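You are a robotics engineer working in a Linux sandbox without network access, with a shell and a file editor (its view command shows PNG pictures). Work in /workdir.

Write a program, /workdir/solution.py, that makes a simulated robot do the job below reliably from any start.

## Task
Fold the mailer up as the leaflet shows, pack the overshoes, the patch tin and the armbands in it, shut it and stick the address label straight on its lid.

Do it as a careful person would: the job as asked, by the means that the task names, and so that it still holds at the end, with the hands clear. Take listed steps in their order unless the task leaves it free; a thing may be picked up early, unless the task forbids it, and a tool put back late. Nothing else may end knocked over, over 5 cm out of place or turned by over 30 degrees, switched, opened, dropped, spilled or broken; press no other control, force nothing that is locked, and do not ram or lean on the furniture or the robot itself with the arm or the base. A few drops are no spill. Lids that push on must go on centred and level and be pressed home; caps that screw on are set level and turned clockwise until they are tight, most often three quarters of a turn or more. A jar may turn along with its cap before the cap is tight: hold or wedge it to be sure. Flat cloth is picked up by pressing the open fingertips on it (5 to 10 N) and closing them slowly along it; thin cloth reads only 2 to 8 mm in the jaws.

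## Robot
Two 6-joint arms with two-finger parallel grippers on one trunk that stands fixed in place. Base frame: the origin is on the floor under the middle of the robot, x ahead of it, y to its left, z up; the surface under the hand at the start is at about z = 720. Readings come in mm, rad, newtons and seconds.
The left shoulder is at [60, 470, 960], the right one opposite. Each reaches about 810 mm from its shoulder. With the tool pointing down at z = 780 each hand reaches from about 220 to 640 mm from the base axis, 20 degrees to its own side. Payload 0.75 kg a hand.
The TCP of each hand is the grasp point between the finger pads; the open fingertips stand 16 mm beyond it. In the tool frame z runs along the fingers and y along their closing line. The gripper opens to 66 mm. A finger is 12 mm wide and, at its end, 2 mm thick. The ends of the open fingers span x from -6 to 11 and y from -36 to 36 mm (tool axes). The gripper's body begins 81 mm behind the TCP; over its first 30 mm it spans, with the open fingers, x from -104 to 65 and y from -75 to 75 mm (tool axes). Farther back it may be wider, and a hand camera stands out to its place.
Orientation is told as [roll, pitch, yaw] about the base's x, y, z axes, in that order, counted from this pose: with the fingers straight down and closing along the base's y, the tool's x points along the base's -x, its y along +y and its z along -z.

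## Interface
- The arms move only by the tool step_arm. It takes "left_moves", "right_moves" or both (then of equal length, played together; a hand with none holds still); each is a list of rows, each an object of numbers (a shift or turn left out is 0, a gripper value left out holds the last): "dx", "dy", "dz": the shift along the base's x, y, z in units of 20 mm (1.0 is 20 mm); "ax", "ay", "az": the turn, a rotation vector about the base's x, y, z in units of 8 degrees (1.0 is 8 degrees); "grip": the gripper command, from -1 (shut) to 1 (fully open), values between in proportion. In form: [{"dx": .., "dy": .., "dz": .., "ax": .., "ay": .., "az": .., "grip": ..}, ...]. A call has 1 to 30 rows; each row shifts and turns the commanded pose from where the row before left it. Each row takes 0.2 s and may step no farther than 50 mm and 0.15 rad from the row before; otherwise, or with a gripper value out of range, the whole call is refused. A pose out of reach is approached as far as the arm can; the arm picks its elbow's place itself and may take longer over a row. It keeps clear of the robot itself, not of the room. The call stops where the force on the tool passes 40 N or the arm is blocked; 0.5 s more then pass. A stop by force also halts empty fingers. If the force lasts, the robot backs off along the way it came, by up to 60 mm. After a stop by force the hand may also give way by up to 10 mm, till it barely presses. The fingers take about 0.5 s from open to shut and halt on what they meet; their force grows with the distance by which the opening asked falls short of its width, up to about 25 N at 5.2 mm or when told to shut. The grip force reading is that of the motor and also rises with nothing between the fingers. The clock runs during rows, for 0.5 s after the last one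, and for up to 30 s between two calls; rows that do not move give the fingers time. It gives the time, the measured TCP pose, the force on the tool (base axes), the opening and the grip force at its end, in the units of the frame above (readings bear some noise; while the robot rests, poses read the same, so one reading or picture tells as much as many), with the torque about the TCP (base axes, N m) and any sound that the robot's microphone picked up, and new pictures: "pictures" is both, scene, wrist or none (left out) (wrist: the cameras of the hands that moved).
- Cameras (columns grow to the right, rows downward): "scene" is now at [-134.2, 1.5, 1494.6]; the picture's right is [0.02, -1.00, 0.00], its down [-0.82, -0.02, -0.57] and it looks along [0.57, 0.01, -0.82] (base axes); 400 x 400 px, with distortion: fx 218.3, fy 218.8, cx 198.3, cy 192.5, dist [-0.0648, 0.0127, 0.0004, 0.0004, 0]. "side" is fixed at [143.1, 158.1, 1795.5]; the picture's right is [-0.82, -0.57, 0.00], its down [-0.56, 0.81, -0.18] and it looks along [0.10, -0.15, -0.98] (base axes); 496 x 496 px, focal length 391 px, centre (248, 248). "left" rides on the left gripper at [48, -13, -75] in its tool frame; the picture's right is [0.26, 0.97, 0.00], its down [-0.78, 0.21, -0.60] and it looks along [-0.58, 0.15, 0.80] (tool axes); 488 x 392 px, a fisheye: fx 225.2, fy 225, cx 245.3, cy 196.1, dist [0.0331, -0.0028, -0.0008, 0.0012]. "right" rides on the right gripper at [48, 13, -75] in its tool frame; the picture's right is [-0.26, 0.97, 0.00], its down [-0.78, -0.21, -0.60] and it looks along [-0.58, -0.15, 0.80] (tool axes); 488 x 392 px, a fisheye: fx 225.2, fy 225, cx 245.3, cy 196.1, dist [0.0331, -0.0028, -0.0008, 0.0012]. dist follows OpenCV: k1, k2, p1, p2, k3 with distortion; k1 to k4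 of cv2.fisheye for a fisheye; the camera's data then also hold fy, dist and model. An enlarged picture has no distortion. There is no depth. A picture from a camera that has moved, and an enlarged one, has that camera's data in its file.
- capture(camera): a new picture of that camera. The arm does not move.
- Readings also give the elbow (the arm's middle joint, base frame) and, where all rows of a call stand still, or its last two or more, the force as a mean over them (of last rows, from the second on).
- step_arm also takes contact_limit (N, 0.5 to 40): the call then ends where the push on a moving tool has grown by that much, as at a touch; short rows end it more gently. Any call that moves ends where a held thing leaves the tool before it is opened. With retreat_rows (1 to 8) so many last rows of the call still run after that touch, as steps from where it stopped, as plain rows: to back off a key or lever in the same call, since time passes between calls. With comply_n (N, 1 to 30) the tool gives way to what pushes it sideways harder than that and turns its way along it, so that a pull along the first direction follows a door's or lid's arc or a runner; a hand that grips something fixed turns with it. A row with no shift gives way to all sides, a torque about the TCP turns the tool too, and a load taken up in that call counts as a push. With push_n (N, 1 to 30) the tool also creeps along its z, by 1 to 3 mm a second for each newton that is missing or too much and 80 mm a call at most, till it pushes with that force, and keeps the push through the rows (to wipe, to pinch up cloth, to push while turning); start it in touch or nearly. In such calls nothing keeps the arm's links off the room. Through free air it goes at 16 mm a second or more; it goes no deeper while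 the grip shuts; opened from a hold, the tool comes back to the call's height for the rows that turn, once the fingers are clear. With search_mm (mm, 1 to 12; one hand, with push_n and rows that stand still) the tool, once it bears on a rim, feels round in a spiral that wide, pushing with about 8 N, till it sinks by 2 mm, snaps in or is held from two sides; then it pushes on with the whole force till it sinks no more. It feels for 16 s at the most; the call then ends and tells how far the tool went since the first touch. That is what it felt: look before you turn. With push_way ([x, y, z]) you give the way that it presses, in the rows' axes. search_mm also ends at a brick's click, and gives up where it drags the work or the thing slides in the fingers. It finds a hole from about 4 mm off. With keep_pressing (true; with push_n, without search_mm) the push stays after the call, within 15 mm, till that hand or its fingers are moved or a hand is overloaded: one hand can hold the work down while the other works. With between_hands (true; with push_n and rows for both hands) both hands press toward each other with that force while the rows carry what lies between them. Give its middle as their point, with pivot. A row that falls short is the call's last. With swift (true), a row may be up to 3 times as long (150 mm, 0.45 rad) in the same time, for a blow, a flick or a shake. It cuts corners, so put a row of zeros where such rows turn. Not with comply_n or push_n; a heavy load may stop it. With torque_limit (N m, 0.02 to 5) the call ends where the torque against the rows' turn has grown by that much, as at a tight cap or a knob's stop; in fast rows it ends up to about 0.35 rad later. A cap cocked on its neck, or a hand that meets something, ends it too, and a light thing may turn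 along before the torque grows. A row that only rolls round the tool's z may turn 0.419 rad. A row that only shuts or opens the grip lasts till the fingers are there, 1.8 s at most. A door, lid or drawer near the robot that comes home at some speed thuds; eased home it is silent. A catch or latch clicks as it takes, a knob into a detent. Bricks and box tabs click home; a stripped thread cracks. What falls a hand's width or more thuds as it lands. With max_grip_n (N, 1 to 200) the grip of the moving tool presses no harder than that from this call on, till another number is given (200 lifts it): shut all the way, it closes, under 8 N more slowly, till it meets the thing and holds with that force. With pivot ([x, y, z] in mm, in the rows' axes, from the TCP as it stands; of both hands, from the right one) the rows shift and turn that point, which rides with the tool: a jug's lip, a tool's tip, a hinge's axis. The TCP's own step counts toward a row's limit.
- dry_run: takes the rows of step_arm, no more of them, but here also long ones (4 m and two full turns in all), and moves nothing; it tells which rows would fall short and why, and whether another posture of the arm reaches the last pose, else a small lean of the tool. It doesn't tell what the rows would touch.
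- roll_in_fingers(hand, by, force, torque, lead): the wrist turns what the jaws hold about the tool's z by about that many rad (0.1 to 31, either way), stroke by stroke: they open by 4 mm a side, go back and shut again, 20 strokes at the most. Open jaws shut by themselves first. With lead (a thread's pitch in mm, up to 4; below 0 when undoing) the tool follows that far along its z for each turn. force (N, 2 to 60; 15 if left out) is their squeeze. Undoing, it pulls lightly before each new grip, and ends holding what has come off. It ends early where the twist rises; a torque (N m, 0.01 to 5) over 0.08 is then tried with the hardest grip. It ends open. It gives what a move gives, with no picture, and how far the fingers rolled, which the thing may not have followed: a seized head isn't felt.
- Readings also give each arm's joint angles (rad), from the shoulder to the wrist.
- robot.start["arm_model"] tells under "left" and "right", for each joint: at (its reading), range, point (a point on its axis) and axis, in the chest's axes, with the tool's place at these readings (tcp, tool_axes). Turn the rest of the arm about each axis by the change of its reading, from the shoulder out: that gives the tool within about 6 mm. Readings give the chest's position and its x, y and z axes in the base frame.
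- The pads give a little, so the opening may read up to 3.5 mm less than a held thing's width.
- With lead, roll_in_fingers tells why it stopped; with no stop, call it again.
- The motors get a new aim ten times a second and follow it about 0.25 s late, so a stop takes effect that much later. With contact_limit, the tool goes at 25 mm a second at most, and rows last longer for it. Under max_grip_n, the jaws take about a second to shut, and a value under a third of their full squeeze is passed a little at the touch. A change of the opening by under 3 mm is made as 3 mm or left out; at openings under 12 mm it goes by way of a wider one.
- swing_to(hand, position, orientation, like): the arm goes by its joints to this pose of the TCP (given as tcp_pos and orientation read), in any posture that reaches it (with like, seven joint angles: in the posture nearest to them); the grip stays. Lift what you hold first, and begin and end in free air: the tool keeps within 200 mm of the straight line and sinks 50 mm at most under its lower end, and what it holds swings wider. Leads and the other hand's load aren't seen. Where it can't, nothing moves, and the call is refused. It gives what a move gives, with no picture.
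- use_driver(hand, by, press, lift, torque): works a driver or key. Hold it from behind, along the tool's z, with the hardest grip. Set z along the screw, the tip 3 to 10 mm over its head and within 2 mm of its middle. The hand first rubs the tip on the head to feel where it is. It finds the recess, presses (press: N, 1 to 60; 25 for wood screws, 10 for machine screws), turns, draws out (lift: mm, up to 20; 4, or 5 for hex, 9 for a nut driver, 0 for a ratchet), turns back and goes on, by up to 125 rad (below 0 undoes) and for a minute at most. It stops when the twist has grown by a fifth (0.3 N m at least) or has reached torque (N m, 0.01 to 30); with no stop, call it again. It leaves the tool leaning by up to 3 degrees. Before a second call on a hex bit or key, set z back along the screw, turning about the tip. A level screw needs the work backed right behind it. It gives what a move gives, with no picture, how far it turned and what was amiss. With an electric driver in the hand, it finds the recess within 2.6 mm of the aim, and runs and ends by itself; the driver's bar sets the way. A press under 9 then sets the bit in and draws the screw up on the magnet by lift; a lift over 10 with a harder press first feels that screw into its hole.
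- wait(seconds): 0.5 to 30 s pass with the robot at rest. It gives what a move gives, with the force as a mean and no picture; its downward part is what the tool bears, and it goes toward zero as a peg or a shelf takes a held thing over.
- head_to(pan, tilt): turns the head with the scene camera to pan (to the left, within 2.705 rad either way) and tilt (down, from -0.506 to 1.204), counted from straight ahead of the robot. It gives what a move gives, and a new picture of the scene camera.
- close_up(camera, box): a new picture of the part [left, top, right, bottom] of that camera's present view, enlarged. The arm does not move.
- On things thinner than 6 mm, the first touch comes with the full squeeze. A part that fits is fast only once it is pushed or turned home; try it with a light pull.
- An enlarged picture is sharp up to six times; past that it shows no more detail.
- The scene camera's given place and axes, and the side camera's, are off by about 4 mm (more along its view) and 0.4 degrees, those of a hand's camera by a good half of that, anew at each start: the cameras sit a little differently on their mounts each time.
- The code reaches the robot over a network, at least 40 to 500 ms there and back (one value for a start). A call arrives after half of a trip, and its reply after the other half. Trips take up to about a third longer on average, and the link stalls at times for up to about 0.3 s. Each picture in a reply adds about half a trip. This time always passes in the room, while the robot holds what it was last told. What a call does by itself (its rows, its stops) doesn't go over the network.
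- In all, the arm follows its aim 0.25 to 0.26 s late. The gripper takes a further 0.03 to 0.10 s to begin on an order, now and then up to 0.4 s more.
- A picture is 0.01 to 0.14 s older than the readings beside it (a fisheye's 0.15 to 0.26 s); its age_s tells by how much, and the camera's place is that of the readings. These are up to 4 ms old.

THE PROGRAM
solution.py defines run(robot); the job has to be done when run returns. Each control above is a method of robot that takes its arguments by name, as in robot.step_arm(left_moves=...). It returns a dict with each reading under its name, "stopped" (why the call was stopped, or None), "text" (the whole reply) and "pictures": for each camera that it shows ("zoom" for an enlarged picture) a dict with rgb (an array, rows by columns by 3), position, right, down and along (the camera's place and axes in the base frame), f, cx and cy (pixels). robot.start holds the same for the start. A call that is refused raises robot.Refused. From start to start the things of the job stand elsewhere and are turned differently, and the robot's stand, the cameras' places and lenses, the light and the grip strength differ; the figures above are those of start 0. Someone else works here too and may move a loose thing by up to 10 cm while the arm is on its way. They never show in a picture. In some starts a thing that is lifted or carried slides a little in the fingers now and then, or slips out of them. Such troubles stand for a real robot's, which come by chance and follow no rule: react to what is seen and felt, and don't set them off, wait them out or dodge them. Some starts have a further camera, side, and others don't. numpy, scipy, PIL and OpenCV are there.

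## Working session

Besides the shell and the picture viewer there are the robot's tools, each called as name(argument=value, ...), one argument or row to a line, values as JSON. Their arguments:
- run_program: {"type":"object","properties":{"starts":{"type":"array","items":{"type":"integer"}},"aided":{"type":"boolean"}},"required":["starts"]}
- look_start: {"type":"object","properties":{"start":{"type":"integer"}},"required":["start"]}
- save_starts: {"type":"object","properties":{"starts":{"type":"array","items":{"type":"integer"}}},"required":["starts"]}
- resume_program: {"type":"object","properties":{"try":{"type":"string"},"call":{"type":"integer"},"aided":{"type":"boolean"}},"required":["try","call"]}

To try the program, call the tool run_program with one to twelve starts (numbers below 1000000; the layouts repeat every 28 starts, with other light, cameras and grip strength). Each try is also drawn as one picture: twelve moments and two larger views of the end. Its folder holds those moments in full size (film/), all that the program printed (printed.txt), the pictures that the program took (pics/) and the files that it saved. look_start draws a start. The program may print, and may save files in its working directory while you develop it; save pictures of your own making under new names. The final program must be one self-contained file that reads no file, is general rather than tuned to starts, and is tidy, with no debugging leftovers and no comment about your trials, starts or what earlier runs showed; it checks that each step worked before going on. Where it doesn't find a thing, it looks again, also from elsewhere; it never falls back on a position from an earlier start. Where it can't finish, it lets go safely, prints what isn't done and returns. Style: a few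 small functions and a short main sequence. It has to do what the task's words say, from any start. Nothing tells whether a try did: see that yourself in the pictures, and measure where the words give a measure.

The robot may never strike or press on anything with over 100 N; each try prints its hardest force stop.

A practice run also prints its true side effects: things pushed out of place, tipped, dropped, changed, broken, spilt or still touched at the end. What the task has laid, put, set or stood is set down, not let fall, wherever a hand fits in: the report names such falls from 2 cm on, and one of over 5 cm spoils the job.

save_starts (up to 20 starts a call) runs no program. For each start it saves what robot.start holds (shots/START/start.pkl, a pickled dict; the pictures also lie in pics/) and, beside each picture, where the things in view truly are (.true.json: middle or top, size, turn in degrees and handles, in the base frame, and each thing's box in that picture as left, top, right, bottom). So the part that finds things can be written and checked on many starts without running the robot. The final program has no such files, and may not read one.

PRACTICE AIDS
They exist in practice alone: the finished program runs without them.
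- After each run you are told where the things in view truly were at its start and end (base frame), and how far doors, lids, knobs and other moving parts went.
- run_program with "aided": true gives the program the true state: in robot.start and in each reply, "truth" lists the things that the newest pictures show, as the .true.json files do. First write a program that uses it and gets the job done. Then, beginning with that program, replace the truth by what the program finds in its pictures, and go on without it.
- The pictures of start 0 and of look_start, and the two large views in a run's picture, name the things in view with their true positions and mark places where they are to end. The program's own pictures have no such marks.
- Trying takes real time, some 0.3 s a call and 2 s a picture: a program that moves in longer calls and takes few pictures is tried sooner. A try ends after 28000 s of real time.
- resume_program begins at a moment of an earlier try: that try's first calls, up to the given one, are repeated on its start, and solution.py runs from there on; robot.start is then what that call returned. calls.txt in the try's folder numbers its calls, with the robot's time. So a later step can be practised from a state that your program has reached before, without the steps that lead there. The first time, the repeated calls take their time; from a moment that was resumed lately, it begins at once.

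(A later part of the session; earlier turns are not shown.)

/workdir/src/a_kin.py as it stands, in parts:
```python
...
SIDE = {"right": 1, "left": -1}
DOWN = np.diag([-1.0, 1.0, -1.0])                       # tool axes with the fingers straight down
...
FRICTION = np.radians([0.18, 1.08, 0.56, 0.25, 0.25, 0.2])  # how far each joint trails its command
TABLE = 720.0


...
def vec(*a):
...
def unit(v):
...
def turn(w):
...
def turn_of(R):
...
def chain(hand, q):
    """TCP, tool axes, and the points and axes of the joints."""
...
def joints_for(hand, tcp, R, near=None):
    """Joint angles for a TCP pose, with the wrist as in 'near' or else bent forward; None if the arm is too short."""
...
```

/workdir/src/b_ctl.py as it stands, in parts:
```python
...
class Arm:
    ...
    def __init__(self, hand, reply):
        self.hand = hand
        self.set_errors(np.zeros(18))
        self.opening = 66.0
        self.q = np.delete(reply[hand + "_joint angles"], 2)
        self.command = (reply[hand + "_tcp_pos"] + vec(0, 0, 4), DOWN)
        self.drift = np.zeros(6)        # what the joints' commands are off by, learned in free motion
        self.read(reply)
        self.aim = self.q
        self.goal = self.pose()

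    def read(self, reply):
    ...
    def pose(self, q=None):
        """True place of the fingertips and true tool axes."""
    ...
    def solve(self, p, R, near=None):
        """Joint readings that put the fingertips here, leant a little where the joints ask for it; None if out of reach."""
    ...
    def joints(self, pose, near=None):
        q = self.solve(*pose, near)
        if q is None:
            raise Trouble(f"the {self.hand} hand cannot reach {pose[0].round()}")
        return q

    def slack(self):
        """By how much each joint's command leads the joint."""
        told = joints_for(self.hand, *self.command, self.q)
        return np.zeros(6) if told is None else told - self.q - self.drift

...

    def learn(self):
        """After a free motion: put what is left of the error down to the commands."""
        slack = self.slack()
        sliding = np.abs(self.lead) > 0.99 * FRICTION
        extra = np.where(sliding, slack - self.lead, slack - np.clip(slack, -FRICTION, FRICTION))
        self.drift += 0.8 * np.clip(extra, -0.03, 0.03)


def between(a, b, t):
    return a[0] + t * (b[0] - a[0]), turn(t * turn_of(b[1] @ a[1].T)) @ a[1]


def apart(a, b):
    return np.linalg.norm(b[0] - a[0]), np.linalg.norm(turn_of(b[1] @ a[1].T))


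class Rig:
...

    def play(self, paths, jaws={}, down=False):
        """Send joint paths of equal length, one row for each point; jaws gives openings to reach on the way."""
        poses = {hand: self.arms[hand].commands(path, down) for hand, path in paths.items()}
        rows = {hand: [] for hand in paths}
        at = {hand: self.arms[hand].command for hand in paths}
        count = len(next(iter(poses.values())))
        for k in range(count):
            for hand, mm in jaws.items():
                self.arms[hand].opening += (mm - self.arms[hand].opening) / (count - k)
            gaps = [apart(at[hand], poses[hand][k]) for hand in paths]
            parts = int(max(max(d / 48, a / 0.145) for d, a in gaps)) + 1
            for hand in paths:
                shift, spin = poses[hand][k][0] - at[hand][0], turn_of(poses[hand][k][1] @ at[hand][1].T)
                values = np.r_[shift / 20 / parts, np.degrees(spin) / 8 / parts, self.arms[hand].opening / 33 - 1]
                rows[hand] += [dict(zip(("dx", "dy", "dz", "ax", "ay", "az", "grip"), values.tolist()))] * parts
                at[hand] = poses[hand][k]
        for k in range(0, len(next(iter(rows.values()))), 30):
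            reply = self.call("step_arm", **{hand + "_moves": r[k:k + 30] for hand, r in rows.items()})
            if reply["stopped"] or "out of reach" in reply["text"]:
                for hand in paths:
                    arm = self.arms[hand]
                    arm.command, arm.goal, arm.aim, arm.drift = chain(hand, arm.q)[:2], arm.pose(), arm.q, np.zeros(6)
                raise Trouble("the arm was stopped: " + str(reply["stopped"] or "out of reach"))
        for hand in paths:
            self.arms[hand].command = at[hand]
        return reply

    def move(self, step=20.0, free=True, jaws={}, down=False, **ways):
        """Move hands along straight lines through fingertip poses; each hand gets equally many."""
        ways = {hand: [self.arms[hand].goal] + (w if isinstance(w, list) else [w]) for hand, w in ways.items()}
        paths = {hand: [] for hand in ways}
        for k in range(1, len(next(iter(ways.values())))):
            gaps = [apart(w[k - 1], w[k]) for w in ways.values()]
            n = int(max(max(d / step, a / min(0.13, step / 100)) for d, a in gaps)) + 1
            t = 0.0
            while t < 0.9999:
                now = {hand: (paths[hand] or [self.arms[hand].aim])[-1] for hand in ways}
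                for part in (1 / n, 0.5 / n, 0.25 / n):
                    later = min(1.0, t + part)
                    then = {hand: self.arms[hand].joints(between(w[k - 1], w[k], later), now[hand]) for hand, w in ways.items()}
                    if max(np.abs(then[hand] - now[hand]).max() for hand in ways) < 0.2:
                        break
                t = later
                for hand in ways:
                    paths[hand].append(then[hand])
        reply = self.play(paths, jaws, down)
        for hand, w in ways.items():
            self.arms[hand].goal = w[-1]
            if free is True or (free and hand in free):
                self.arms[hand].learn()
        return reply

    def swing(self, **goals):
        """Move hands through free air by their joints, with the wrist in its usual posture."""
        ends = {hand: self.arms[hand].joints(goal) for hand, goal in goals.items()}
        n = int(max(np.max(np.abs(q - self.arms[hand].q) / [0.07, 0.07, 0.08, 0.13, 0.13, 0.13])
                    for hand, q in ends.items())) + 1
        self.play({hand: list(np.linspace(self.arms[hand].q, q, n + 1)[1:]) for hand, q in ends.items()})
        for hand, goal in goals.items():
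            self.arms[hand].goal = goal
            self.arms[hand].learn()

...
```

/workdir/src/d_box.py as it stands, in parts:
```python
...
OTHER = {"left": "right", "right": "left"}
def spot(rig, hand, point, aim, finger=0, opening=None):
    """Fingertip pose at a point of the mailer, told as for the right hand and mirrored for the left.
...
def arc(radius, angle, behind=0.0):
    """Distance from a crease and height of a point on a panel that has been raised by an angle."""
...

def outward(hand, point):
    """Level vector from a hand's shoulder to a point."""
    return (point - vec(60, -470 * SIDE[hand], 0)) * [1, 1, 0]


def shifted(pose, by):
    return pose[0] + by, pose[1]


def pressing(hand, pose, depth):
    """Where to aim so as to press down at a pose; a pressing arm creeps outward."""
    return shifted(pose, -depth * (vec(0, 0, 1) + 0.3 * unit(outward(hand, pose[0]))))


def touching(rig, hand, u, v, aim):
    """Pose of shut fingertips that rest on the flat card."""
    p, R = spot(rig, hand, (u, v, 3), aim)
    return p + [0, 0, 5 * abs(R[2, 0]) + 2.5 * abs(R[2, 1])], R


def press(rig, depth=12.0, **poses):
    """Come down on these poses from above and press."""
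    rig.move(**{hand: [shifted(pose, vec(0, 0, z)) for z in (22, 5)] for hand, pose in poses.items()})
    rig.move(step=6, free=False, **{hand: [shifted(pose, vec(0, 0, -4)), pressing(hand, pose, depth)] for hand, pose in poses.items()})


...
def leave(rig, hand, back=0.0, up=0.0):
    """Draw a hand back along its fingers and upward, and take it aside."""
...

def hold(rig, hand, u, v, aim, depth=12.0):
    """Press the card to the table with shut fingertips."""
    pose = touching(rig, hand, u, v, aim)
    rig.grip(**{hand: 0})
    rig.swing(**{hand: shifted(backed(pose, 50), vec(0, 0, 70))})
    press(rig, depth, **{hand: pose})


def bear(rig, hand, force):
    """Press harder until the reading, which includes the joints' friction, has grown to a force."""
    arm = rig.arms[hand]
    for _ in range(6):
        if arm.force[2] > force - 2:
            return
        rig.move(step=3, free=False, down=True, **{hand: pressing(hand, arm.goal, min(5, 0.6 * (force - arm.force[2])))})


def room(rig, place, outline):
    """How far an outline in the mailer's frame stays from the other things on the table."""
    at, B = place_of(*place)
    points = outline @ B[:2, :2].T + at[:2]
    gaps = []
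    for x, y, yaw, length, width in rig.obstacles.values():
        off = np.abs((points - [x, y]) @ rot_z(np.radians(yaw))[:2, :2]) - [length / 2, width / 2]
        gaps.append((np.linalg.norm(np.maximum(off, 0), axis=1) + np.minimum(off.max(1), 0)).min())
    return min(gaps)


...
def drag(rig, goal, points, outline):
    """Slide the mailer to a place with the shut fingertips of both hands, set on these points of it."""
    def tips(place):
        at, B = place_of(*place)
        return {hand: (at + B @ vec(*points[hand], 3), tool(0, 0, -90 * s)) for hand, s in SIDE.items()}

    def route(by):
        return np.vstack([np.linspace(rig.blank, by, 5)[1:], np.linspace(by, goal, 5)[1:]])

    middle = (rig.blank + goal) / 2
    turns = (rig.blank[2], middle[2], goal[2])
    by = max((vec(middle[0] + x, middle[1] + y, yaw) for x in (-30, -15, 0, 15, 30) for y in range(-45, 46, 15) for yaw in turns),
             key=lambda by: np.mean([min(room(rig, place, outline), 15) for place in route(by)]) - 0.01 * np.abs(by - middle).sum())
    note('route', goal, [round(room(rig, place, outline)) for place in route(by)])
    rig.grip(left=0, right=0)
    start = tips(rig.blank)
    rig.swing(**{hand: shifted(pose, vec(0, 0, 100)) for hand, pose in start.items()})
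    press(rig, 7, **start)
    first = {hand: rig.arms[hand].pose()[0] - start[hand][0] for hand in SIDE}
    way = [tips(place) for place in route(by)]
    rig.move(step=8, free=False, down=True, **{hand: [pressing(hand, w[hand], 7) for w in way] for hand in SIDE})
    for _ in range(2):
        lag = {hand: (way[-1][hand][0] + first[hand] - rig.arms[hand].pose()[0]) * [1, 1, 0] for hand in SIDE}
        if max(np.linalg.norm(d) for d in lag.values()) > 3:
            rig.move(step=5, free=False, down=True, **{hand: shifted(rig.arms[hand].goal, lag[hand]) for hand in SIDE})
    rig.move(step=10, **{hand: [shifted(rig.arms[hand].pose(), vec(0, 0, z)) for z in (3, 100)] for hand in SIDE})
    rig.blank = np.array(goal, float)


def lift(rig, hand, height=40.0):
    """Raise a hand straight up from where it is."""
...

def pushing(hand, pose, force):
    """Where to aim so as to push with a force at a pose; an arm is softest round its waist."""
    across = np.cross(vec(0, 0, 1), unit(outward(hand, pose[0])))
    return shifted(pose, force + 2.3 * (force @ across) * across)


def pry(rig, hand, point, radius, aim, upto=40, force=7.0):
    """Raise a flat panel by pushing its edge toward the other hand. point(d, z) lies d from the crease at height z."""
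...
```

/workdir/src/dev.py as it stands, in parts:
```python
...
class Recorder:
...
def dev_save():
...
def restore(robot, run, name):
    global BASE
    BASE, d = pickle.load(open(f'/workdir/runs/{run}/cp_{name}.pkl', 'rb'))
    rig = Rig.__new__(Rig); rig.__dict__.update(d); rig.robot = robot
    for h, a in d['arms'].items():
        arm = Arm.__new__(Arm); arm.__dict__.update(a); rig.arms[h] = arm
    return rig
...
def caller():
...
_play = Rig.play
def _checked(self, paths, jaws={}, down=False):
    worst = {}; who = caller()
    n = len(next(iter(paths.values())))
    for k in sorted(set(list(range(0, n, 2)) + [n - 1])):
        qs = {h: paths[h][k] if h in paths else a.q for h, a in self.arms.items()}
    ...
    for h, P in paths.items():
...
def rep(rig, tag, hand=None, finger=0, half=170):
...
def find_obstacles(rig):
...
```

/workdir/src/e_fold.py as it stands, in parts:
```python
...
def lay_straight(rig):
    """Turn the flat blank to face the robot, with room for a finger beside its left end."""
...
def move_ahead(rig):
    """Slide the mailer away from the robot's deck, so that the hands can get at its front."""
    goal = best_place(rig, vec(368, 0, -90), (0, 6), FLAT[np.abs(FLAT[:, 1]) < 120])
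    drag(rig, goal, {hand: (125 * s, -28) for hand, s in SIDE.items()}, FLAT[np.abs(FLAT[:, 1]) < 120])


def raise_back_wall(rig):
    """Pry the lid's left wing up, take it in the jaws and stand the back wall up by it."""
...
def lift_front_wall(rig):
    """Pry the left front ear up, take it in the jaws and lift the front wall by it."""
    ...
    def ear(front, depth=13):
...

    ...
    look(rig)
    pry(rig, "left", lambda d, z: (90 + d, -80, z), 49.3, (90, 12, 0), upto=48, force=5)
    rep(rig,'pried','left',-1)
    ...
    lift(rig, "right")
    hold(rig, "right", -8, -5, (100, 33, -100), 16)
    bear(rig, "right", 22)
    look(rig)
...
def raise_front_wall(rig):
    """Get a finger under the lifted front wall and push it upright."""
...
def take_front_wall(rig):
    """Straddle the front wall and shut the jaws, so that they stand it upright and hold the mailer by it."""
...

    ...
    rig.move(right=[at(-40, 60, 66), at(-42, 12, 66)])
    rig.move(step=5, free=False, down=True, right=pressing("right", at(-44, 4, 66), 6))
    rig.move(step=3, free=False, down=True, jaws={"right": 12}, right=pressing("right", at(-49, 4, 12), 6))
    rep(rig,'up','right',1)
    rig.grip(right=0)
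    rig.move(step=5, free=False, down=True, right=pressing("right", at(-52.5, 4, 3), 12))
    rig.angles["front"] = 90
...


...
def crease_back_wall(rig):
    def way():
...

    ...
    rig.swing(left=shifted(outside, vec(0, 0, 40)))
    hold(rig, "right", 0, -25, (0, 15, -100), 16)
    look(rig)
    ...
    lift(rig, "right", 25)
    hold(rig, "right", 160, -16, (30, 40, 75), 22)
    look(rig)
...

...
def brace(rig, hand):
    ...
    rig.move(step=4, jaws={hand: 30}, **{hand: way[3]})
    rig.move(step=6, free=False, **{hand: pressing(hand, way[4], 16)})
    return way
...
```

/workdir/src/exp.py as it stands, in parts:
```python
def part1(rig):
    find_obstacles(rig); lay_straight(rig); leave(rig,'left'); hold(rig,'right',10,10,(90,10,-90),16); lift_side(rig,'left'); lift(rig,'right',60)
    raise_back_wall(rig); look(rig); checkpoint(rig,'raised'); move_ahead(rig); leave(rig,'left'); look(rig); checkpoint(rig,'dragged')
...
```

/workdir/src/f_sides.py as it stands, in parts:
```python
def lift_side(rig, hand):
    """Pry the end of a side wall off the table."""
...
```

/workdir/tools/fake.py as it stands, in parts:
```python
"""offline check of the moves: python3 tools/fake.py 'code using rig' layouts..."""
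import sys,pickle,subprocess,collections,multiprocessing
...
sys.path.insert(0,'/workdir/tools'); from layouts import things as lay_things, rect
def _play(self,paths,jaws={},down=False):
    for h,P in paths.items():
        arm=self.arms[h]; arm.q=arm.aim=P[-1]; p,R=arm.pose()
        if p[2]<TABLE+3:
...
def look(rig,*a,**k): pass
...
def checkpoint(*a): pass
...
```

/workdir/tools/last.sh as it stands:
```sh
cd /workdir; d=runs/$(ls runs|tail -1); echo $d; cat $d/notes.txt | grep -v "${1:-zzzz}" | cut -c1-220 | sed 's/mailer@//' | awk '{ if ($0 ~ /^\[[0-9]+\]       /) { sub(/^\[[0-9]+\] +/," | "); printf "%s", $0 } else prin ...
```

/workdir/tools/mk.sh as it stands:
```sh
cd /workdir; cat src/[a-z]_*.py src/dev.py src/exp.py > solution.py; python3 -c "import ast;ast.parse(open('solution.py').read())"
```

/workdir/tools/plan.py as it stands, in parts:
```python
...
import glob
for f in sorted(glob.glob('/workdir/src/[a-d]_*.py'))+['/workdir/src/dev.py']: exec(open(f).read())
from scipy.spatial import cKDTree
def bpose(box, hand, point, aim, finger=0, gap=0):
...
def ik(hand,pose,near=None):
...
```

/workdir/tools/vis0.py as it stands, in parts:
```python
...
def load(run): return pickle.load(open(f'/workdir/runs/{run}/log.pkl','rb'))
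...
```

resume_program(
  try="008_start9",
  call=51,
  aided=true,
)

```text
start 9: the program ran to its end; ended at 120 s after 19 calls; force stops 1, the hardest at 40 N; side effects: mailer is still touched; picture: runs/044_start9/film.png
truly, at the start (base frame, mm): mailer middle [333.0, 29.0, 721.0], turned -91.0 degrees; overshoes middle [394.0, 490.0, 737.0], turned 93.0 degrees; mailer inside top [337.0, 29.0, 723.0], turned -91.0 degrees; patch tin middle [415.0, 392.0, 737.0], turned 9.0 degrees; armbands middle [418.0, 314.0, 737.0], turned 14.0 degrees; address label middle [368.0, -263.0, 795.0], turned -118.0 degrees; mailer front wall middle [247.0, 30.0, 721.0], turned to 0.0 degrees (shut 90.0, open 0.0); mailer right front ear middle [247.0, -83.0, 721.0], turned to -0.0 degrees (shut 90.0, open 0.0); small order board middle [408.0, 406.0, 724.0], turned 9.0 degrees; mailer right outer wall middle [331.0, -96.0, 721.0], turned to -0.0 degrees (shut 90.0, open 0.0); mailer back wall middle [418.0, 29.0, 721.0], turned to -0.0 degrees (shut 90.0, open 0.0); mailer left front ear middle [250.0, 144.0, 721.0], turned to -0.0 degrees (shut 90.0, open 0.0); mailer left outer wall middle [334.0, 154.0, 721.0], turned to -0.0 degrees (shut 90.0, open 0.0); mailer right wall top middle [331.0, -130.0, 721.0], turned to 0.0 degrees (shut 90.0, open 0.0); mailer right back ear middle [416.0, -85.0, 721.0], turned to 0.0 degrees (shut 90.0, open 0.0); mailer left wall top middle [334.0, 189.0, 721.0], turned to 0.0 degrees (shut 90.0, open 0.0)
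truly, at the end (base frame, mm): mailer middle [300.0, 2.0, 721.0], turned -90.0 degrees; overshoes middle [394.0, 490.0, 737.0], turned 93.0 degrees; mailer inside top [304.0, 2.0, 723.0], turned -90.0 degrees; patch tin middle [415.0, 392.0, 737.0], turned 9.0 degrees; armbands middle [418.0, 314.0, 737.0], turned 14.0 degrees; address label middle [368.0, -263.0, 795.0], turned -118.0 degrees; mailer left inner wall middle [299.0, 196.0, 722.0], turned to -0.0 degrees (shut 90.0, open 0.0); mailer left wall top middle [299.0, 162.0, 722.0], turned to -0.0 degrees (shut 90.0, open 0.0); mailer left outer wall middle [300.0, 127.0, 722.0], turned to 0.0 degrees (shut 90.0, open 0.0); mailer back wall middle [386.0, 2.0, 721.0], turned to 0.0 degrees (shut 90.0, open 0.0); mailer front wall middle [215.0, 2.0, 722.0], turned to 0.0 degrees (shut 90.0, open 0.0); mailer right outer wall middle [300.0, -123.0, 722.0], turned to 0.0 degrees (shut 90.0, open 0.0); mailer left back ear middle [384.0, 116.0, 722.0], turned to 0.0 degrees (shut 90.0, open 0.0); mailer right back ear middle [384.0, -111.0, 722.0], turned to 0.0 degrees (shut 90.0, open 0.0); mailer left front ear middle [215.0, 116.0, 722.0], turned to 0.0 degrees (shut 90.0, open 0.0); mailer right front ear middle [216.0, -112.0, 722.0], turned to 0.1 degrees (shut 90.0, open 0.0)
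truly, parts that move: mailer front wall turns from 90 (shut) to 0 (open) degrees: 0 at the start, 0 to 0 on the way, 0 at the end; mailer right front ear turns from 90 (shut) to 0 (open) degrees: -0 at the start, -0 to 0.1 on the way, 0.1 at the end; mailer right outer wall turns from 90 (shut) to 0 (open) degrees: -0 at the start, -0 to -0 on the way, 0 at the end; mailer back wall turns from 90 (shut) to 0 (open) degrees: -0 at the start, -0 to 0.1 on the way, 0 at the end; mailer left front ear turns from 90 (shut) to 0 (open) degrees: -0 at the start, -0 to -0 on the way, 0 at the end; mailer left outer wall turns from 90 (shut) to 0 (open) degrees: -0 at the start, -0 to -0 on the way, 0 at the end; mailer right wall top turns from 90 (shut) to 0 (open) degrees: 0 at the start, 0 to 0 on the way, -0 at the end; mailer right back ear turns from 90 (shut) to 0 (open) degrees: 0 at the start, 0 to 0 on the way, 0 at the end
ion.py", line 1186, in _checked
    return _play(self, paths, jaws, down)
  File "solution.py", line 224, in play
    raise Trouble("the arm was stopped: " + str(reply["stopped"] or "out of reach"))
<run_path>.Trouble: the arm was stopped: stopped in row 7 (left hand): the force on the tool passed its limit at 40 N (the readings are from after the stop); the commanded pose is now the measured one
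```

```bash
sh /workdir/tools/last.sh CLEAR
```

```text
runs/044_start9

[52]  [333.0, 29.0, 721.0],-91.0,0
[52] true_off [-2.9  2.   0.5]
[52] route [293.   4. -90.] [15, 22, 27, 33, 32, 31, 31, 30]
[68] look [300.0, 2.0, 721.0],-90.0,0
[70]   TEXT ['stops so far: 1, the hardest at 40 N', 'stopped in row 7 (left hand): the force on the tool passed its limit at 40 N (the readings are from after the stop); the commanded pose is now the measured one'] stop
```

```bash
cd /workdir && python3 - <<'EOF'
import pickle
for run,a,b in (('044_start9',66,70),('038_start9',66,76)):
    L=pickle.load(open(f'runs/{run}/log.pkl','rb'))
    for k,(name,kw,r,t) in enumerate(L):
        n=52+k
        if a<=n<=b and 'left_tcp_pos' in r: print(run[:3],n,name,[(k[0],len(v)) for k,v in kw.items() if 'moves' in k],r['time_s'],r['left_tcp_pos'],r['left_force'],r['left_opening'],r['right_force'],r['left_joint angles'])
EOF
cat tools/stiff.py | head -40; cat runs/044_start9/notes.txt | grep CLEAR
```

```text
044 66 step_arm [('l', 2)] 112.1 [253.0, 259.0, 941.4] [7.1, -8.4, -0.6] 65.5 [2.6, 3.8, 21.7] [0.784, -0.19, 0.0, 2.192, 0.073, 1.084, -0.293]
044 67 step_arm [('l', 14)] 115.6 [297.7, 199.1, 854.5] [-7.3, 5.9, 3.5] 65.5 [1.6, 1.2, 19.7] [0.752, 0.143, 0.0, 2.159, 0.283, 0.686, 0.569]
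044 69 step_arm [('l', 7)] 118.0 [304.1, 207.1, 751.7] [-6.5, 7.1, 6.3] 65.5 [0.7, 1.2, 20.3] [0.735, 0.426, 0.0, 2.21, 0.452, 0.367, 0.375]
044 70 step_arm [('l', 8), ('r', 8)] 119.9 [305.5, 202.9, 745.5] [4.9, -1.7, 2.7] 65.8 [2.0, 1.1, 2.5] [0.738, 0.456, 0.0, 2.189, 0.469, 0.367, 0.377]
038 66 step_arm [('r', 5)] 110.7 [253.6, 257.9, 941.5] [6.0, -6.7, -2.5] 0.0 [2.5, 3.6, 22.7] [0.789, -0.188, 0.0, 2.19, 0.07, 1.08, -0.267]
038 67 step_arm [('l', 2)] 112.2 [253.4, 258.1, 941.4] [7.0, -8.4, -0.5] 65.5 [2.1, 1.6, 22.3] [0.787, -0.19, 0.0, 2.192, 0.07, 1.08, -0.267]
038 68 step_arm [('l', 14)] 115.7 [298.0, 198.6, 854.0] [-7.4, 7.4, 3.8] 65.5 [0.0, 0.5, 22.0] [0.756, 0.145, 0.0, 2.157, 0.278, 0.684, 0.588]
038 70 step_arm [('l', 7)] 118.0 [305.1, 207.0, 753.9] [-1.5, 1.7, 6.0] 65.5 [-0.1, -1.3, 21.6] [0.731, 0.419, 0.0, 2.213, 0.468, 0.365, 0.347]
038 71 step_arm [('l', 1)] 118.9 [303.2, 206.2, 751.6] [-6.1, 7.1, 3.7] 65.5 [-0.2, -1.3, 20.5] [0.735, 0.428, 0.0, 2.213, 0.478, 0.365, 0.344]
038 72 step_arm [('l', 1)] 119.8 [305.3, 204.1, 753.2] [-7.4, 5.7, 0.3] 65.5 [-0.9, -0.8, 20.7] [0.733, 0.426, 0.0, 2.203, 0.478, 0.375, 0.337]
038 73 step_arm [('l', 8)] 122.1 [303.8, 194.9, 745.3] [-6.4, 24.5, 21.9] 66.1 [-0.6, -1.9, 20.6] [0.763, 0.461, 0.0, 2.176, 0.449, 0.361, 0.396]
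038 74 step_arm [('l', 18)] 126.5 [300.5, 168.4, 797.4] [-2.5, 10.4, 0.6] 66.1 [-1.6, -1.7, 20.6] [0.815, 0.34, 0.0, 2.115, 0.332, 0.517, 0.576]
038 75 wait [] 129.1 [300.4, 166.8, 798.7] [-1.0, 8.2, 0.2] 66.1 [-0.9, -3.6, 20.3] [0.817, 0.339, 0.0, 2.112, 0.332, 0.518, 0.578]
import pickle,numpy as np,glob
exec(open('tools/plan.py').read())
np.set_printoptions(precision=2,suppress=True)
rows=[]
for f in sorted(glob.glob('runs/*/log.pkl')):
  try: L=pickle.load(open(f,'rb'))
  except Exception: continue
  prev=None
  for e in L:
    n,kw,r=e[:3]
    if n!='step_arm':
        if n in('swing_to',): prev=None
        continue
    cur={}
    for h in SIDE:
        told=np.delete(r[h+'_joint angles'],2); Rm=Rotation.from_euler('xyz',r[h+'_orientation']).as_matrix()@DOWN
        q=joints_for(h,np.array(r[h+'_tcp_pos']),Rm,told)
        if q is None: continue
        tcp,R,pts,ax=chain(h,q)
        cur[h]=(q,(np.cross(ax,tcp-pts)@np.array(r[h+'_force']))/1000+ax@np.array(r[h+'_ft_torque']),tcp,R)
        if prev and h in prev and h+'_moves' in kw and not r['stopped'] and 'out of reach' not in r['text'] and abs(q[4])>0.4:
            p,R0=prev[h][2:]
            for row in kw[h+'_moves']:
                p=p+20*vec(*[row.get(k,0) for k in ('dx','dy','dz')]); R0=turn(np.radians(8*vec(*[row.get(k,0) for k in ('ax','ay','az')])))@R0
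            qc=joints_for(h,p,R0,q)
            if qc is not None and np.abs(qc-prev[h][0]).max()<0.1: rows.append(np.r_[np.degrees(qc-q),cur[h][1]-prev[h][1],cur[h][1]])
    prev=cur
A=np.array(rows); print(len(A))
for j in range(6):
    k=least_squares(lambda k:A[:,j]*k-A[:,6+j],[-1.],loss='soft_l1',f_scale=0.1).x[0]
    print(j,'Nm/deg',round(k,3),'Nm/rad',round(k*57.3),'mad',np.median(np.abs(A[:,j]*k-A[:,6+j])).round(3),'signal',np.std(A[:,6+j]).round(2),'tau pct',np.percentile(A[:,12+j],[10,25,75,90]))
```

```bash
cd /workdir && python3 tools/stiff.py 2>&1 | tail -8
```

```text
1078
0 Nm/deg -2.276 Nm/rad -130 mad 0.438 signal 1.29 tau pct [-1.31 -0.43  0.49  1.62]
1 Nm/deg -1.2 Nm/rad -69 mad 0.767 signal 3.48 tau pct [-7.34 -0.84  1.24  3.29]
2 Nm/deg -6.73 Nm/rad -386 mad 1.385 signal 4.6 tau pct [-5.47 -3.9   3.65  4.73]
3 Nm/deg -0.307 Nm/rad -18 mad 0.17 signal 0.55 tau pct [-0.51 -0.2   0.23  0.8 ]
4 Nm/deg 0.013 Nm/rad 1 mad 0.768 signal 2.42 tau pct [-2.82 -1.96  1.89  2.66]
5 Nm/deg -0.033 Nm/rad -2 mad 0.039 signal 0.09 tau pct [-0.1  -0.06  0.04  0.09]
```

```bash
cd /workdir && cat > /tmp/st2.py <<'EOF'
import pickle,numpy as np,glob
exec(open('/workdir/tools/plan.py').read())
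np.set_printoptions(precision=2,suppress=True)
D=[]
for f in sorted(glob.glob('/workdir/runs/*/log.pkl')):
  try: L=pickle.load(open(f,'rb'))
  except Exception: continue
  prev=None
  for e in L:
    n,kw,r=e[:3]
    if n!='step_arm':
        if n in('swing_to',): prev=None
        continue
    cur={}
    for h in SIDE:
        told=np.delete(r[h+'_joint angles'],2); Rm=Rotation.from_euler('xyz',r[h+'_orientation']).as_matrix()@DOWN
        q=joints_for(h,np.array(r[h+'_tcp_pos']),Rm,told)
        if q is None: continue
        tcp,R,pts,ax=chain(h,q)
        J=np.c_[np.cross(ax,tcp-pts)/1000,ax]
        cur[h]=(q,J,tcp,R,np.r_[r[h+'_force'],r[h+'_ft_torque']])
        if prev and h in prev and h+'_moves' in kw and not r['stopped'] and 'out of reach' not in r['text'] and abs(q[4])>0.3 and len(kw)<=2 and 'push_n' not in kw:
            p,R0=prev[h][2:4]
            for row in kw[h+'_moves']:
                p=p+20*vec(*[row.get(k,0) for k in ('dx','dy','dz')]); R0=turn(np.radians(8*vec(*[row.get(k,0) for k in ('ax','ay','az')])))@R0
            qc=joints_for(h,p,R0,q)
            if qc is not None and np.abs(qc-prev[h][0]).max()<0.12 and np.abs(q-prev[h][0]).max()<0.06: D.append((qc-q,J,cur[h][4]-prev[h][4]))
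    prev=cur
print(len(D))
dq=np.array([d[0] for d in D]); J=np.array([d[1] for d in D]); W=np.array([d[2] for d in D])
pickle.dump((dq,J,W),open('/tmp/st.pkl','wb'))
for name,A in (('full',np.linalg.inv(J)[:,:3]),('pos',np.linalg.pinv(J[:,:,:3])),('pos3',np.concatenate([np.linalg.inv(J[:,:3,:3]),np.zeros((len(J),3,3))],2))):
    f=lambda k:(np.einsum('nij,nj->ni',A,-k*dq)-W[:,:3]).ravel()
    k=least_squares(f,[100,100,100,10,10,10.],loss='soft_l1').x; print(name,k,np.median(np.abs(f(k))),np.median(np.abs(W[:,:3])))
for lam in (0.05,0.1,0.2):
  for ell in (0.1,0.3,1):
    S=np.array([1,1,1,ell,ell,ell]); Js=J*S
    A=(np.linalg.inv(Js.transpose(0,2,1)@Js+lam**2*np.eye(6))@Js.transpose(0,2,1))[:,:3]
    f=lambda k:(np.einsum('nij,nj->ni',A,-k*dq)-W[:,:3]).ravel()
    k=least_squares(f,[100,100,100,10,10,10.],loss='soft_l1').x; print(lam,ell,k,np.median(np.abs(f(k))))
tau=np.einsum('nij,nj->ni',J,W)
for j in range(6):
    f=lambda k:dq@k+tau[:,j]; k=least_squares(f,np.zeros(6),loss='soft_l1',f_scale=.1).x; print(j,k,np.median(np.abs(f(k))),np.median(np.abs(tau[:,j])))
EOF
python3 /tmp/st2.py
```

```text
972
full [135.89 123.14 182.18 -11.92 -21.05 -16.6 ] 1.970088514017974 2.5
pos [132.45 111.18 402.78 206.07 242.38  10.  ] 2.0584273961029673 2.5
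pos3 [136.52 103.55 217.43  10.    10.    10.  ] 2.485720491870901 2.5
0.05 0.1 [153.82 128.87 268.52  57.9   90.51 -49.97] 1.9816043579829024
0.05 0.3 [146.75 129.76 216.48 -12.94  -5.24 -26.27] 1.9679135616420176
0.05 1 [142.45 130.05 206.98 -11.41 -15.47 -20.26] 1.9676530576256872
0.1 0.1 [147.12 137.19 397.24 142.92 278.87 -27.17] 2.0332406905509846
0.1 0.3 [164.68 144.84 296.83   5.58  37.22 -45.03] 1.9892486225774881
0.1 1 [155.97 146.08 270.56 -16.69  -2.45 -25.87] 1.9509326132638884
0.2 0.1 [163.28 177.61 649.73 194.54 416.89 -41.92] 1.938219029351953
0.2 0.3 [190.12 191.1  543.14 124.09 169.35 -58.73] 1.9995847276538685
0.2 1 [209.83 198.69 497.35  -3.35  32.43 -44.84] 2.007512486142539
0 [129.66  -0.24  25.64  24.62  24.7  -10.87] 0.38349542913860635 0.4255050000000001
1 [ -8.59 111.47 215.92   2.63  42.68  13.64] 0.5656734277061317 0.7446572643310155
2 [ 10.28   0.52 428.85 -15.46 177.93  14.18] 1.1926816479528735 1.4064808696854985
3 [ 31.29  -2.59 -11.93  21.39  -4.76   6.88] 0.13549575884468001 0.15874623109355296
4 [ 12.4  -39.08 193.52  -1.85 104.64   7.39] 0.5304073207433609 0.7605743181350635
5 [-4.09  0.51  0.7   4.96  0.84  5.24] 0.04049817838137838 0.03789970077677743
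```

```bash
cd /workdir && cat > /tmp/st3.py <<'EOF'
exec(open('/workdir/tools/plan.py').read())
np.set_printoptions(precision=2,suppress=True)
def C(h,pose,K):
    q=ik(h,pose)[0]; tcp,R,pts,ax=chain(h,q); J=np.cross(ax,pose[0]-pts); return J.T@(J/np.array(K)[:,None])/1000
for K in ((130,224,440,90,100,30),(130,265,300,40,60,20),(130,265,440,200,200,30)):
    print(K)
    for h,box,pt,aim in (('right',(386,30,-90),(-20,8,6),(95,38,-85)),('left',(386,30,-90),(20,-117,1),(0,7,-87)),('left',(300,2,-90),(200,0,1),(90,12,0)),('right',(300,2,-90),(10,10,3),(90,10,-90))):
        p=bpose(box,h,pt,aim); c=C(h,p,K); o=unit(outward(h,p[0])); t=np.cross([0,0,1],o); B=np.array([o,t,[0,0,1]]); print(h,round(np.linalg.norm(outward(h,p[0]))),(B@c@B.T).ravel()[[0,4,8,2,1,5]])
EOF
python3 /tmp/st3.py
```

```text
(130, 224, 440, 90, 100, 30)
right 618 [ 0.77  3.26  1.97  0.97 -0.26 -0.11]
left 469 [ 1.12  1.93  1.1   0.75 -0.07 -0.01]
left 360 [1.14 1.17 0.64 0.59 0.24 0.05]
right 525 [ 1.07  2.35  1.41  0.87 -0.06 -0.02]
(130, 265, 300, 40, 60, 20)
right 618 [ 1.07  3.5   1.92  1.08 -0.37 -0.05]
left 469 [ 1.58  2.21  1.01  0.79 -0.09  0.01]
left 360 [1.6  1.31 0.58 0.64 0.36 0.05]
right 525 [ 1.5   2.63  1.3   0.95 -0.07  0.01]
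(130, 265, 440, 200, 200, 30)
right 618 [ 0.6   3.1   1.68  0.83 -0.17 -0.11]
left 469 [ 0.85  1.8   0.95  0.65 -0.05 -0.02]
left 360 [0.91 1.08 0.55 0.51 0.16 0.05]
right 525 [ 0.8   2.23  1.21  0.75 -0.04 -0.02]
```

```bash
cd /workdir
python3 - <<'EOF'
p='src/a_kin.py'; s=open(p).read()
s=s.replace("TABLE = 720.0\n","STIFFNESS = 1000.0 * np.array([130, 280, 440, 120, 150, 30])   # of the joints, N mm per rad\nTABLE = 720.0\n")
open(p,'w').write(s)
p='src/b_ctl.py'; s=open(p).read()
s=s.replace('''        self.drift = np.zeros(6)        # what the joints' commands are off by, learned in free motion
''','''        self.drift = np.zeros(6)        # what the joints' commands are off by, learned in free motion
        self.bent = np.zeros(6)         # what they are ahead by in order to exert a force
''')
s=s.replace("q = self.solve(*pose, near)\n        if q is None:\n            raise","q = self.solve(*pose[:2], near)\n        if q is None:\n            raise")
a=s.index('        return np.zeros(6) if told is None'); b=s.index('    def learn(self)')
s=s[:a]+'''        return np.zeros(6) if told is None else told - self.q - self.drift - self.bent

    def commands(self, path):
        """Command poses for a path of joint angles and fingertip forces: each joint is led by its friction and its load."""
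        lead, before, out = np.clip(self.slack(), -FRICTION, FRICTION), self.q + self.bent, []
        for q, force in path:
            tcp, _, points, axes = chain(self.hand, q)
            self.bent = np.cross(axes, tcp - points) @ force / STIFFNESS
            lead = np.clip(lead + 12 * (q + self.bent - before) + [0, force[2] < -1, 0, 0, 0, 0], -FRICTION, FRICTION)
            before = q + self.bent
            out.append(chain(self.hand, before + lead + self.drift)[:2])
        self.lead, self.aim = lead, path[-1][0]
        return out

'''+s[b:]
s=s.replace('''def between(a, b, t):
    return a[0] + t * (b[0] - a[0]), turn(t * turn_of(b[1] @ a[1].T)) @ a[1]
''','''def load(pose):
    """The force that a pose is to be held with; a pose is a place, tool axes and perhaps a force."""
    return pose[2] if len(pose) > 2 else np.zeros(3)


def between(a, b, t):
    return a[0] + t * (b[0] - a[0]), turn(t * turn_of(b[1] @ a[1].T)) @ a[1], load(a) + t * (load(b) - load(a))
''')
s=s.replace("return np.linalg.norm(b[0] - a[0]), np","return np.linalg.norm(np.r_[b[0] - a[0], 1.3 * (load(b) - load(a))]), np")
s=s.replace("def play(self, paths, jaws={}, down=False):","def play(self, paths, jaws={}):").replace("commands(path, down) for","commands(path) for")
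s=s.replace('''                    arm.command, arm.goal, arm.aim, arm.drift = chain(hand, arm.q)[:2], arm.pose(), arm.q, np.zeros(6)
''','''                    arm.command, arm.goal, arm.aim = chain(hand, arm.q)[:2], arm.pose(), arm.q
                    arm.drift, arm.bent = np.zeros(6), np.zeros(6)
''')
s=s.replace("jaws={}, down=False, **ways","jaws={}, **ways").replace("self.play(paths, jaws, down)","self.play(paths, jaws)")
s=s.replace("now = {hand: (paths[hand] or [self.arms[hand].aim])[-1] for hand in ways}","now = {hand: paths[hand][-1][0] if paths[hand] else self.arms[hand].aim for hand in ways}")
s=s.replace('''                for hand in ways:
                    paths[hand].append(then[hand])''','''                for hand, w in ways.items():
                    paths[hand].append((then[hand], between(w[k - 1], w[k], t)[2]))''')
s=s.replace("self.play({hand: list(np.linspace(self.arms[hand].q, q, n + 1)[1:]) for hand, q in ends.items()})","self.play({hand: [(q, np.zeros(3)) for q in np.linspace(self.arms[hand].q, end, n + 1)[1:]] for hand, end in ends.items()})")
open(p,'w').write(s)

p='src/d_box.py'; s=open(p).read()
a=s.index('def outward(hand'); b=s.index('def shifted(')
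s=s[:a]+s[b:]
a=s.index('def pressing(hand'); b=s.index('def touching(')
s=s[:a]+'''def pushing(pose, force):
    return pose[0], pose[1], force


def pressing(pose, newtons):
    return pushing(pose, vec(0, 0, -newtons))


'''+s[b:]
s=s.replace("def press(rig, depth=12.0, **poses):","def press(rig, newtons, **poses):").replace("[shifted(pose, vec(0, 0, -4)), pressing(hand, pose, depth)]","[pressing(pose, 2), pressing(pose, newtons)]")
s=s.replace("def hold(rig, hand, u, v, aim, depth=12.0):","def hold(rig, hand, u, v, aim, newtons=12.0):").replace("press(rig, depth, **{hand: pose})","press(rig, newtons, **{hand: pose})")
a=s.index('def bear(rig'); b=s.index('def room(')
s=s[:a]+s[b:]
s=s.replace("press(rig, 7, **start)","press(rig, 5, **start)").replace("free=False, down=True, **{hand: [pressing(hand, w[hand], 7)","free=False, **{hand: [pressing(w[hand], 5)")
s=s.replace("free=False, down=True, **{hand: shifted(rig.arms[hand].goal, lag[hand])","free=False, **{hand: pressing(shifted(rig.arms[hand].goal, lag[hand]), 5)")
a=s.index('def pushing(hand, pose, force)')
s=s[:a]+'''def pry(rig, hand, point, radius, aim, upto=40, force=8.0):
    """Raise a flat panel by pushing its edge toward the other hand. point(d, z) lies d from the crease at height z."""
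    def at(d, z):
        return spot(rig, hand, point(d, z), aim, -1)

    other = rig.arms[OTHER[hand]]
    held = other.goal
    push = force * unit((other.pose()[0] - at(radius, 0)[0]) * [1, 1, 0])
    rig.move(**{hand: [at(radius + 8, 30), at(radius + 8, 6)]})
    rig.move(step=5, free=False, **{
        hand: [pressing(at(radius + 8, 0), 2), pressing(at(radius, 0), 2), pushing(at(radius, 0), push - [0, 0, 1.5])],
        other.hand: [held, held, pushing(held, load(held) - 0.4 * push)]})
    rep(rig,'push',hand,-1)
    rig.move(step=4, free=False, **{hand: [pushing(at(*arc(radius, angle, 2)), push) for angle in range(8, upto + 1, 8)]})
    rig.move(free=False, **{other.hand: held})
'''
open(p,'w').write(s)

p='src/e_fold.py'; s=open(p).read()
s=s.replace('(100, 33, -100), 16)\n    bear(rig, "right", 22)','(100, 33, -100), 14)').replace("(0, 15, -100), 16)","(0, 15, -100))").replace("(30, 40, 75), 22)","(30, 40, 75), 14)").replace("upto=48, force=5","upto=48, force=6")
s=s.replace('free=False, down=True, right=pressing("right", at(-44, 4, 66), 6))','free=False, right=pressing(at(-44, 4, 66), 4))').replace('down=True, jaws={"right": 12}, right=pressing("right", at(-49, 4, 12), 6))','jaws={"right": 12}, right=pressing(at(-49, 4, 12), 4))').replace('down=True, right=pressing("right", at(-52.5, 4, 3), 12))','right=pressing(at(-52.5, 4, 3), 10))')
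s=s.replace("pressing(hand, way[4], 16)","pressing(way[4], 12)")
open(p,'w').write(s)

p='src/dev.py'; s=open(p).read()
s=s.replace("def _checked(self, paths, jaws={}, down=False):\n    worst = {}; who = caller()","def _checked(self, full, jaws={}):\n    worst = {}; who = caller(); paths = {h: [q for q, _ in P] for h, P in full.items()}").replace("return _play(self, paths, jaws, down)","return _play(self, full, jaws)")
s=s.replace("arm.__dict__.update(a); rig.arms[h] = arm","arm.bent = np.zeros(6); arm.__dict__.update(a); rig.arms[h] = arm")
open(p,'w').write(s)
p='tools/fake.py'; s=open(p).read()
s=s.replace("def _play(self,paths,jaws={},down=False):","def _play(self,paths,jaws={}):").replace("arm.aim=P[-1];","arm.aim=P[-1][0];")
open(p,'w').write(s)
EOF
sed -i "s/hold(rig,'right',10,10,(90,10,-90),16)/hold(rig,'right',10,10,(90,10,-90))/" src/exp.py
cat >> tools/plan.py <<'EOF'
def outward(hand, point): return (point - vec(60, -470 * SIDE[hand], 0)) * [1, 1, 0]
EOF
grep -n "down=\|pressing(hand\|pushing(hand\|outward(" src/*.py; time python3 tools/fake.py "part1(rig)" 0 3 9 12 19 20
```

```text
raise_back_wall:803<part1:1201 L rail-overshoes -1@12x1
raise_back_wall:804<part1:1201 L rail-overshoes -2@12x1
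press:672<hold:691 R fish-label feeder 1@19x2; R stalk-label feeder 5@19x1
press:673<hold:691 R fish-label feeder 1@19x2; R stalk-label feeder 5@19x1
leave:682<crease_back_wall:936 R fish-label feeder 0@19x2
time 239
real	0m10.442s
user	0m19.619s
sys	0m0.409s
```

resume_program(
  try="008_start9",
  call=51,
  aided=true,
)

```text
start 9: the program ran to its end; ended at 217 s after 63 calls; force stops 0; side effects: none; picture: runs/045_start9/film.png
truly, at the start (base frame, mm): mailer middle [333.0, 29.0, 721.0], turned -91.0 degrees; overshoes middle [394.0, 490.0, 737.0], turned 93.0 degrees; mailer inside top [337.0, 29.0, 723.0], turned -91.0 degrees; patch tin middle [415.0, 392.0, 737.0], turned 9.0 degrees; armbands middle [418.0, 314.0, 737.0], turned 14.0 degrees; address label middle [368.0, -263.0, 795.0], turned -118.0 degrees; mailer front wall middle [247.0, 30.0, 721.0], turned to 0.0 degrees (shut 90.0, open 0.0); mailer right front ear middle [247.0, -83.0, 721.0], turned to -0.0 degrees (shut 90.0, open 0.0); small order board middle [408.0, 406.0, 724.0], turned 9.0 degrees; mailer right outer wall middle [331.0, -96.0, 721.0], turned to -0.0 degrees (shut 90.0, open 0.0); mailer back wall middle [418.0, 29.0, 721.0], turned to -0.0 degrees (shut 90.0, open 0.0); mailer left front ear middle [250.0, 144.0, 721.0], turned to -0.0 degrees (shut 90.0, open 0.0); mailer left outer wall middle [334.0, 154.0, 721.0], turned to -0.0 degrees (shut 90.0, open 0.0); mailer right wall top middle [331.0, -130.0, 721.0], turned to 0.0 degrees (shut 90.0, open 0.0); mailer right back ear middle [416.0, -85.0, 721.0], turned to 0.0 degrees (shut 90.0, open 0.0); mailer left wall top middle [334.0, 189.0, 721.0], turned to 0.0 degrees (shut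 90.0, open 0.0)
truly, at the end (base frame, mm): mailer middle [284.0, -13.0, 721.0], turned -89.0 degrees; overshoes middle [394.0, 490.0, 737.0], turned 93.0 degrees; mailer inside top [288.0, -13.0, 723.0], turned -89.0 degrees; patch tin middle [415.0, 392.0, 737.0], turned 9.0 degrees; armbands middle [418.0, 314.0, 737.0], turned 14.0 degrees; address label middle [368.0, -263.0, 795.0], turned -118.0 degrees; mailer right outer wall middle [286.0, -138.0, 722.0], turned to 0.0 degrees (shut 90.0, open 0.0); mailer right wall top middle [286.0, -173.0, 722.0], turned to -0.0 degrees (shut 90.0, open 0.0); mailer left outer wall middle [282.0, 112.0, 722.0], turned to 0.0 degrees (shut 90.0, open 0.0); mailer left wall top middle [281.0, 147.0, 722.0], turned to 13.4 degrees (shut 90.0, open 0.0); mailer right front ear middle [201.0, -128.0, 722.0], turned to 0.1 degrees (shut 90.0, open 0.0); mailer left front ear middle [198.0, 100.0, 722.0], turned to 0.0 degrees (shut 90.0, open 0.0); mailer left inner wall middle [281.0, 180.0, 732.0], turned to 2.4 degrees (shut 90.0, open 0.0); mailer right inner wall middle [287.0, -207.0, 722.0], turned to -0.0 degrees (shut 90.0, open 0.0); mailer right back ear middle [364.0, -125.0, 740.0], turned to 0.2 degrees (shut 90.0, open 0.0); mailer left back ear middle [360.0, 102.0, 740.0], turned to 0.1 degrees (shut 90.0, open 0.0)
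truly, parts that move: mailer front wall turns from 90 (shut) to 0 (open) degrees: 0 at the start, 0 to 0.1 on the way, 0.1 at the end; mailer right front ear turns from 90 (shut) to 0 (open) degrees: -0 at the start, -0 to 0.1 on the way, 0.1 at the end; mailer right outer wall turns from 90 (shut) to 0 (open) degrees: -0 at the start, -0 to 0.2 on the way, 0 at the end; mailer back wall turns from 90 (shut) to 0 (open) degrees: -0 at the start, -0 to 75.1 on the way, 36.8 at the end; mailer left front ear turns from 90 (shut) to 0 (open) degrees: -0 at the start, -0 to -0 on the way, 0 at the end; mailer left outer wall turns from 90 (shut) to 0 (open) degrees: -0 at the start, -0 to 0.1 on the way, 0 at the end; mailer right wall top turns from 90 (shut) to 0 (open) degrees: 0 at the start, 0 to 0 on the way, -0 at the end; mailer right back ear turns from 90 (shut) to 0 (open) degrees: 0 at the start, 0 to 0.2 on the way, 0.2 at the end
cp raised 111
^^^^^^^^^^^^^^^^^^^^^^^^^^^^^^^^^^^^^^^^^^^^^^^^^^^^^^^^^^^^^^^^^
  File "solution.py", line 257, in move
    reply = self.play(paths, jaws)
  File "solution.py", line 1180, in _checked
    return _play(self, full, jaws)
  File "solution.py", line 234, in play
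    raise Trouble("the arm was stopped: " + str(reply["stopped"] or "out of reach"))
<run_path>.Trouble: the arm was stopped: out of reach
```

```bash
sh /workdir/tools/last.sh CLEAR
```

```text
runs/045_start9

[52]  [333.0, 29.0, 721.0],-91.0,0
[52] true_off [-2.9  2.   0.5]
[52] route [293.   4. -90.] [15, 22, 27, 33, 32, 31, 31, 30]
[68] look [297.0, 2.0, 721.0],-90.0,0
[70] push [222.5  -0.8   0.1] [-6.1 12.7  5.7] 66.1 | [297.0, 2.0, 721.0],-90.0,0
[74] side pried [200.4   0.   50.9] [-1.9  4.3 -5.5] 66.1 | Linwa=16 Lwato=34 [298.0, 2.0, 721.0],-90.0,0
[84] look Lwato=13 [295.0, -3.0, 722.0],-90.0,0
[86] push [134.1 178.8  -0. ] [-17.2  21.4   8.1] 66.1 | Lwato=13 Linwa=2 [295.0, -2.0, 722.0],-90.0,0
[91] look Lliwi=17 Lwato=13 Linwa=2 [295.0, -3.0, 722.0],-90.0,0
[99] look Lliwi=19 [289.0, -6.0, 721.0],-91.0,0
[111] look Linwa=2 Lwato=13 [284.0, -13.0, 721.0],-89.0,0
[111] CHECKPOINT raised
[111] route [368.  28. -90.] [32, 34, 31, 22, 13, 9, 3, 7]
[114]   TEXT ["left hand out of reach, approached as far as the arm can: row 5 (row 5: the arm would meet the robot's body; short by 14.0 mm and 0.017 rad)"] None
```

```bash
cd /workdir && python3 - <<'EOF'
import pickle
L=pickle.load(open('runs/045_start9/log.pkl','rb'))
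for k,(name,kw,r,t) in enumerate(L):
    n=52+k
    if 60<=n<=111 and 'left_tcp_pos' in r and 'right_moves' in kw: print(n,len(kw['right_moves']),r['right_tcp_pos'],r['right_force'],[round(sum(x.get(a,0) for x in kw['right_moves'])*20,1) for a in ('dx','dy','dz')])
EOF
```

```text
62 2 [372.3, -114.0, 847.4] [0.6, 2.0, -6.1] [0, 0, 0]
63 3 [307.2, -28.8, 864.0] [0.2, -1.7, -6.8] [-66.1, 89.6, 25.0]
64 6 [309.2, -19.6, 754.0] [-9.9, -13.9, 5.3] [2.2, 5.5, -132.8]
65 4 [311.1, -22.8, 745.4] [-0.8, 3.2, 12.5] [-4.8, -17.5, -25.8]
70 7 [311.0, -22.6, 745.5] [-9.1, -18.6, 16.6] [-0.3, 13.5, 7.0]
73 1 [311.6, -22.3, 745.6] [5.4, 8.4, 16.3] [2.2, -9.2, -4.9]
77 7 [313.8, -23.5, 803.4] [-1.8, -2.5, -8.0] [9.1, 11.9, 95.6]
80 2 [314.8, -22.3, 807.0] [3.5, 5.0, -7.1] [0, 0, 0]
81 27 [475.9, -71.0, 860.2] [15.1, 11.3, -5.8] [162.1, -53.7, 56.1]
82 6 [490.1, -43.2, 760.8] [-13.4, -11.0, 6.2] [12.4, 30.4, -120.7]
83 4 [489.7, -44.9, 749.7] [2.8, 3.2, 13.8] [-15.7, -11.8, -35.3]
86 7 [489.7, -44.2, 749.7] [-7.1, -11.6, 17.1] [1.4, 10.5, 8.0]
89 1 [489.7, -44.5, 749.3] [12.7, 10.5, 10.8] [2.9, -13.1, -7.7]
94 5 [486.1, -45.9, 783.1] [14.3, 11.1, -8.1] [8.3, 12.6, 80.5]
95 2 [485.7, -46.2, 783.3] [15.7, 11.5, -8.9] [0, 0, 0]
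96 30 [275.2, -30.3, 864.4] [8.8, 16.8, -3.7] [-215.1, 11.5, 72.2]
97 6 [287.8, -36.7, 751.3] [-7.7, -14.6, 4.4] [16.6, -1.2, -129.3]
98 4 [288.3, -37.7, 741.4] [-1.2, -2.9, 12.4] [-6.4, -15.0, -24.6]
109 7 [279.7, -34.5, 838.8] [-0.3, -1.1, -7.8] [-2.4, 19.0, 134.0]
110 24 [242.5, -264.7, 948.5] [10.2, 10.4, 0.4] [-42.2, -241.0, 89.1]
```

```bash
cd /workdir && sed -i 's/{hand: (125 \* s, -28) for/{hand: (125 * s, 0) for/' src/e_fold.py && cat > src/exp.py <<'EOF'
def part1(rig):
    find_obstacles(rig); lay_straight(rig); leave(rig,'left'); hold(rig,'right',10,10,(90,10,-90)); lift_side(rig,'left'); lift(rig,'right',60)
    raise_back_wall(rig); look(rig); checkpoint(rig,'raised'); part2(rig)
def part2(rig):
    move_ahead(rig); leave(rig,'left'); look(rig); checkpoint(rig,'dragged')
    lift_front_wall(rig); checkpoint(rig,'lifted'); raise_front_wall(rig); leave(rig,'right',20,80); checkpoint(rig,'front')
    crease_back_wall(rig); look(rig); checkpoint(rig,'back')
    take_front_wall(rig); checkpoint(rig,'taken')
def run(robot):
    robot=Recorder(robot); rig=restore(robot,'045_start9','raised')
    try:
        part2(rig)
    except Exception: print(traceback.format_exc()[-400:])
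    finally: dev_save()
EOF
python3 tools/fake.py "part1(rig)" 0 3 9 12 19 20
```

```text
raise_back_wall:803<part1:1201 L rail-overshoes -1@12x1
raise_back_wall:804<part1:1201 L rail-overshoes -2@12x1
press:672<hold:691 R fish-label feeder 1@19x2; R stalk-label feeder 5@19x1
press:673<hold:691 R fish-label feeder 1@19x2; R stalk-label feeder 5@19x1
leave:682<crease_back_wall:936 R fish-label feeder 0@19x2
time 239
```

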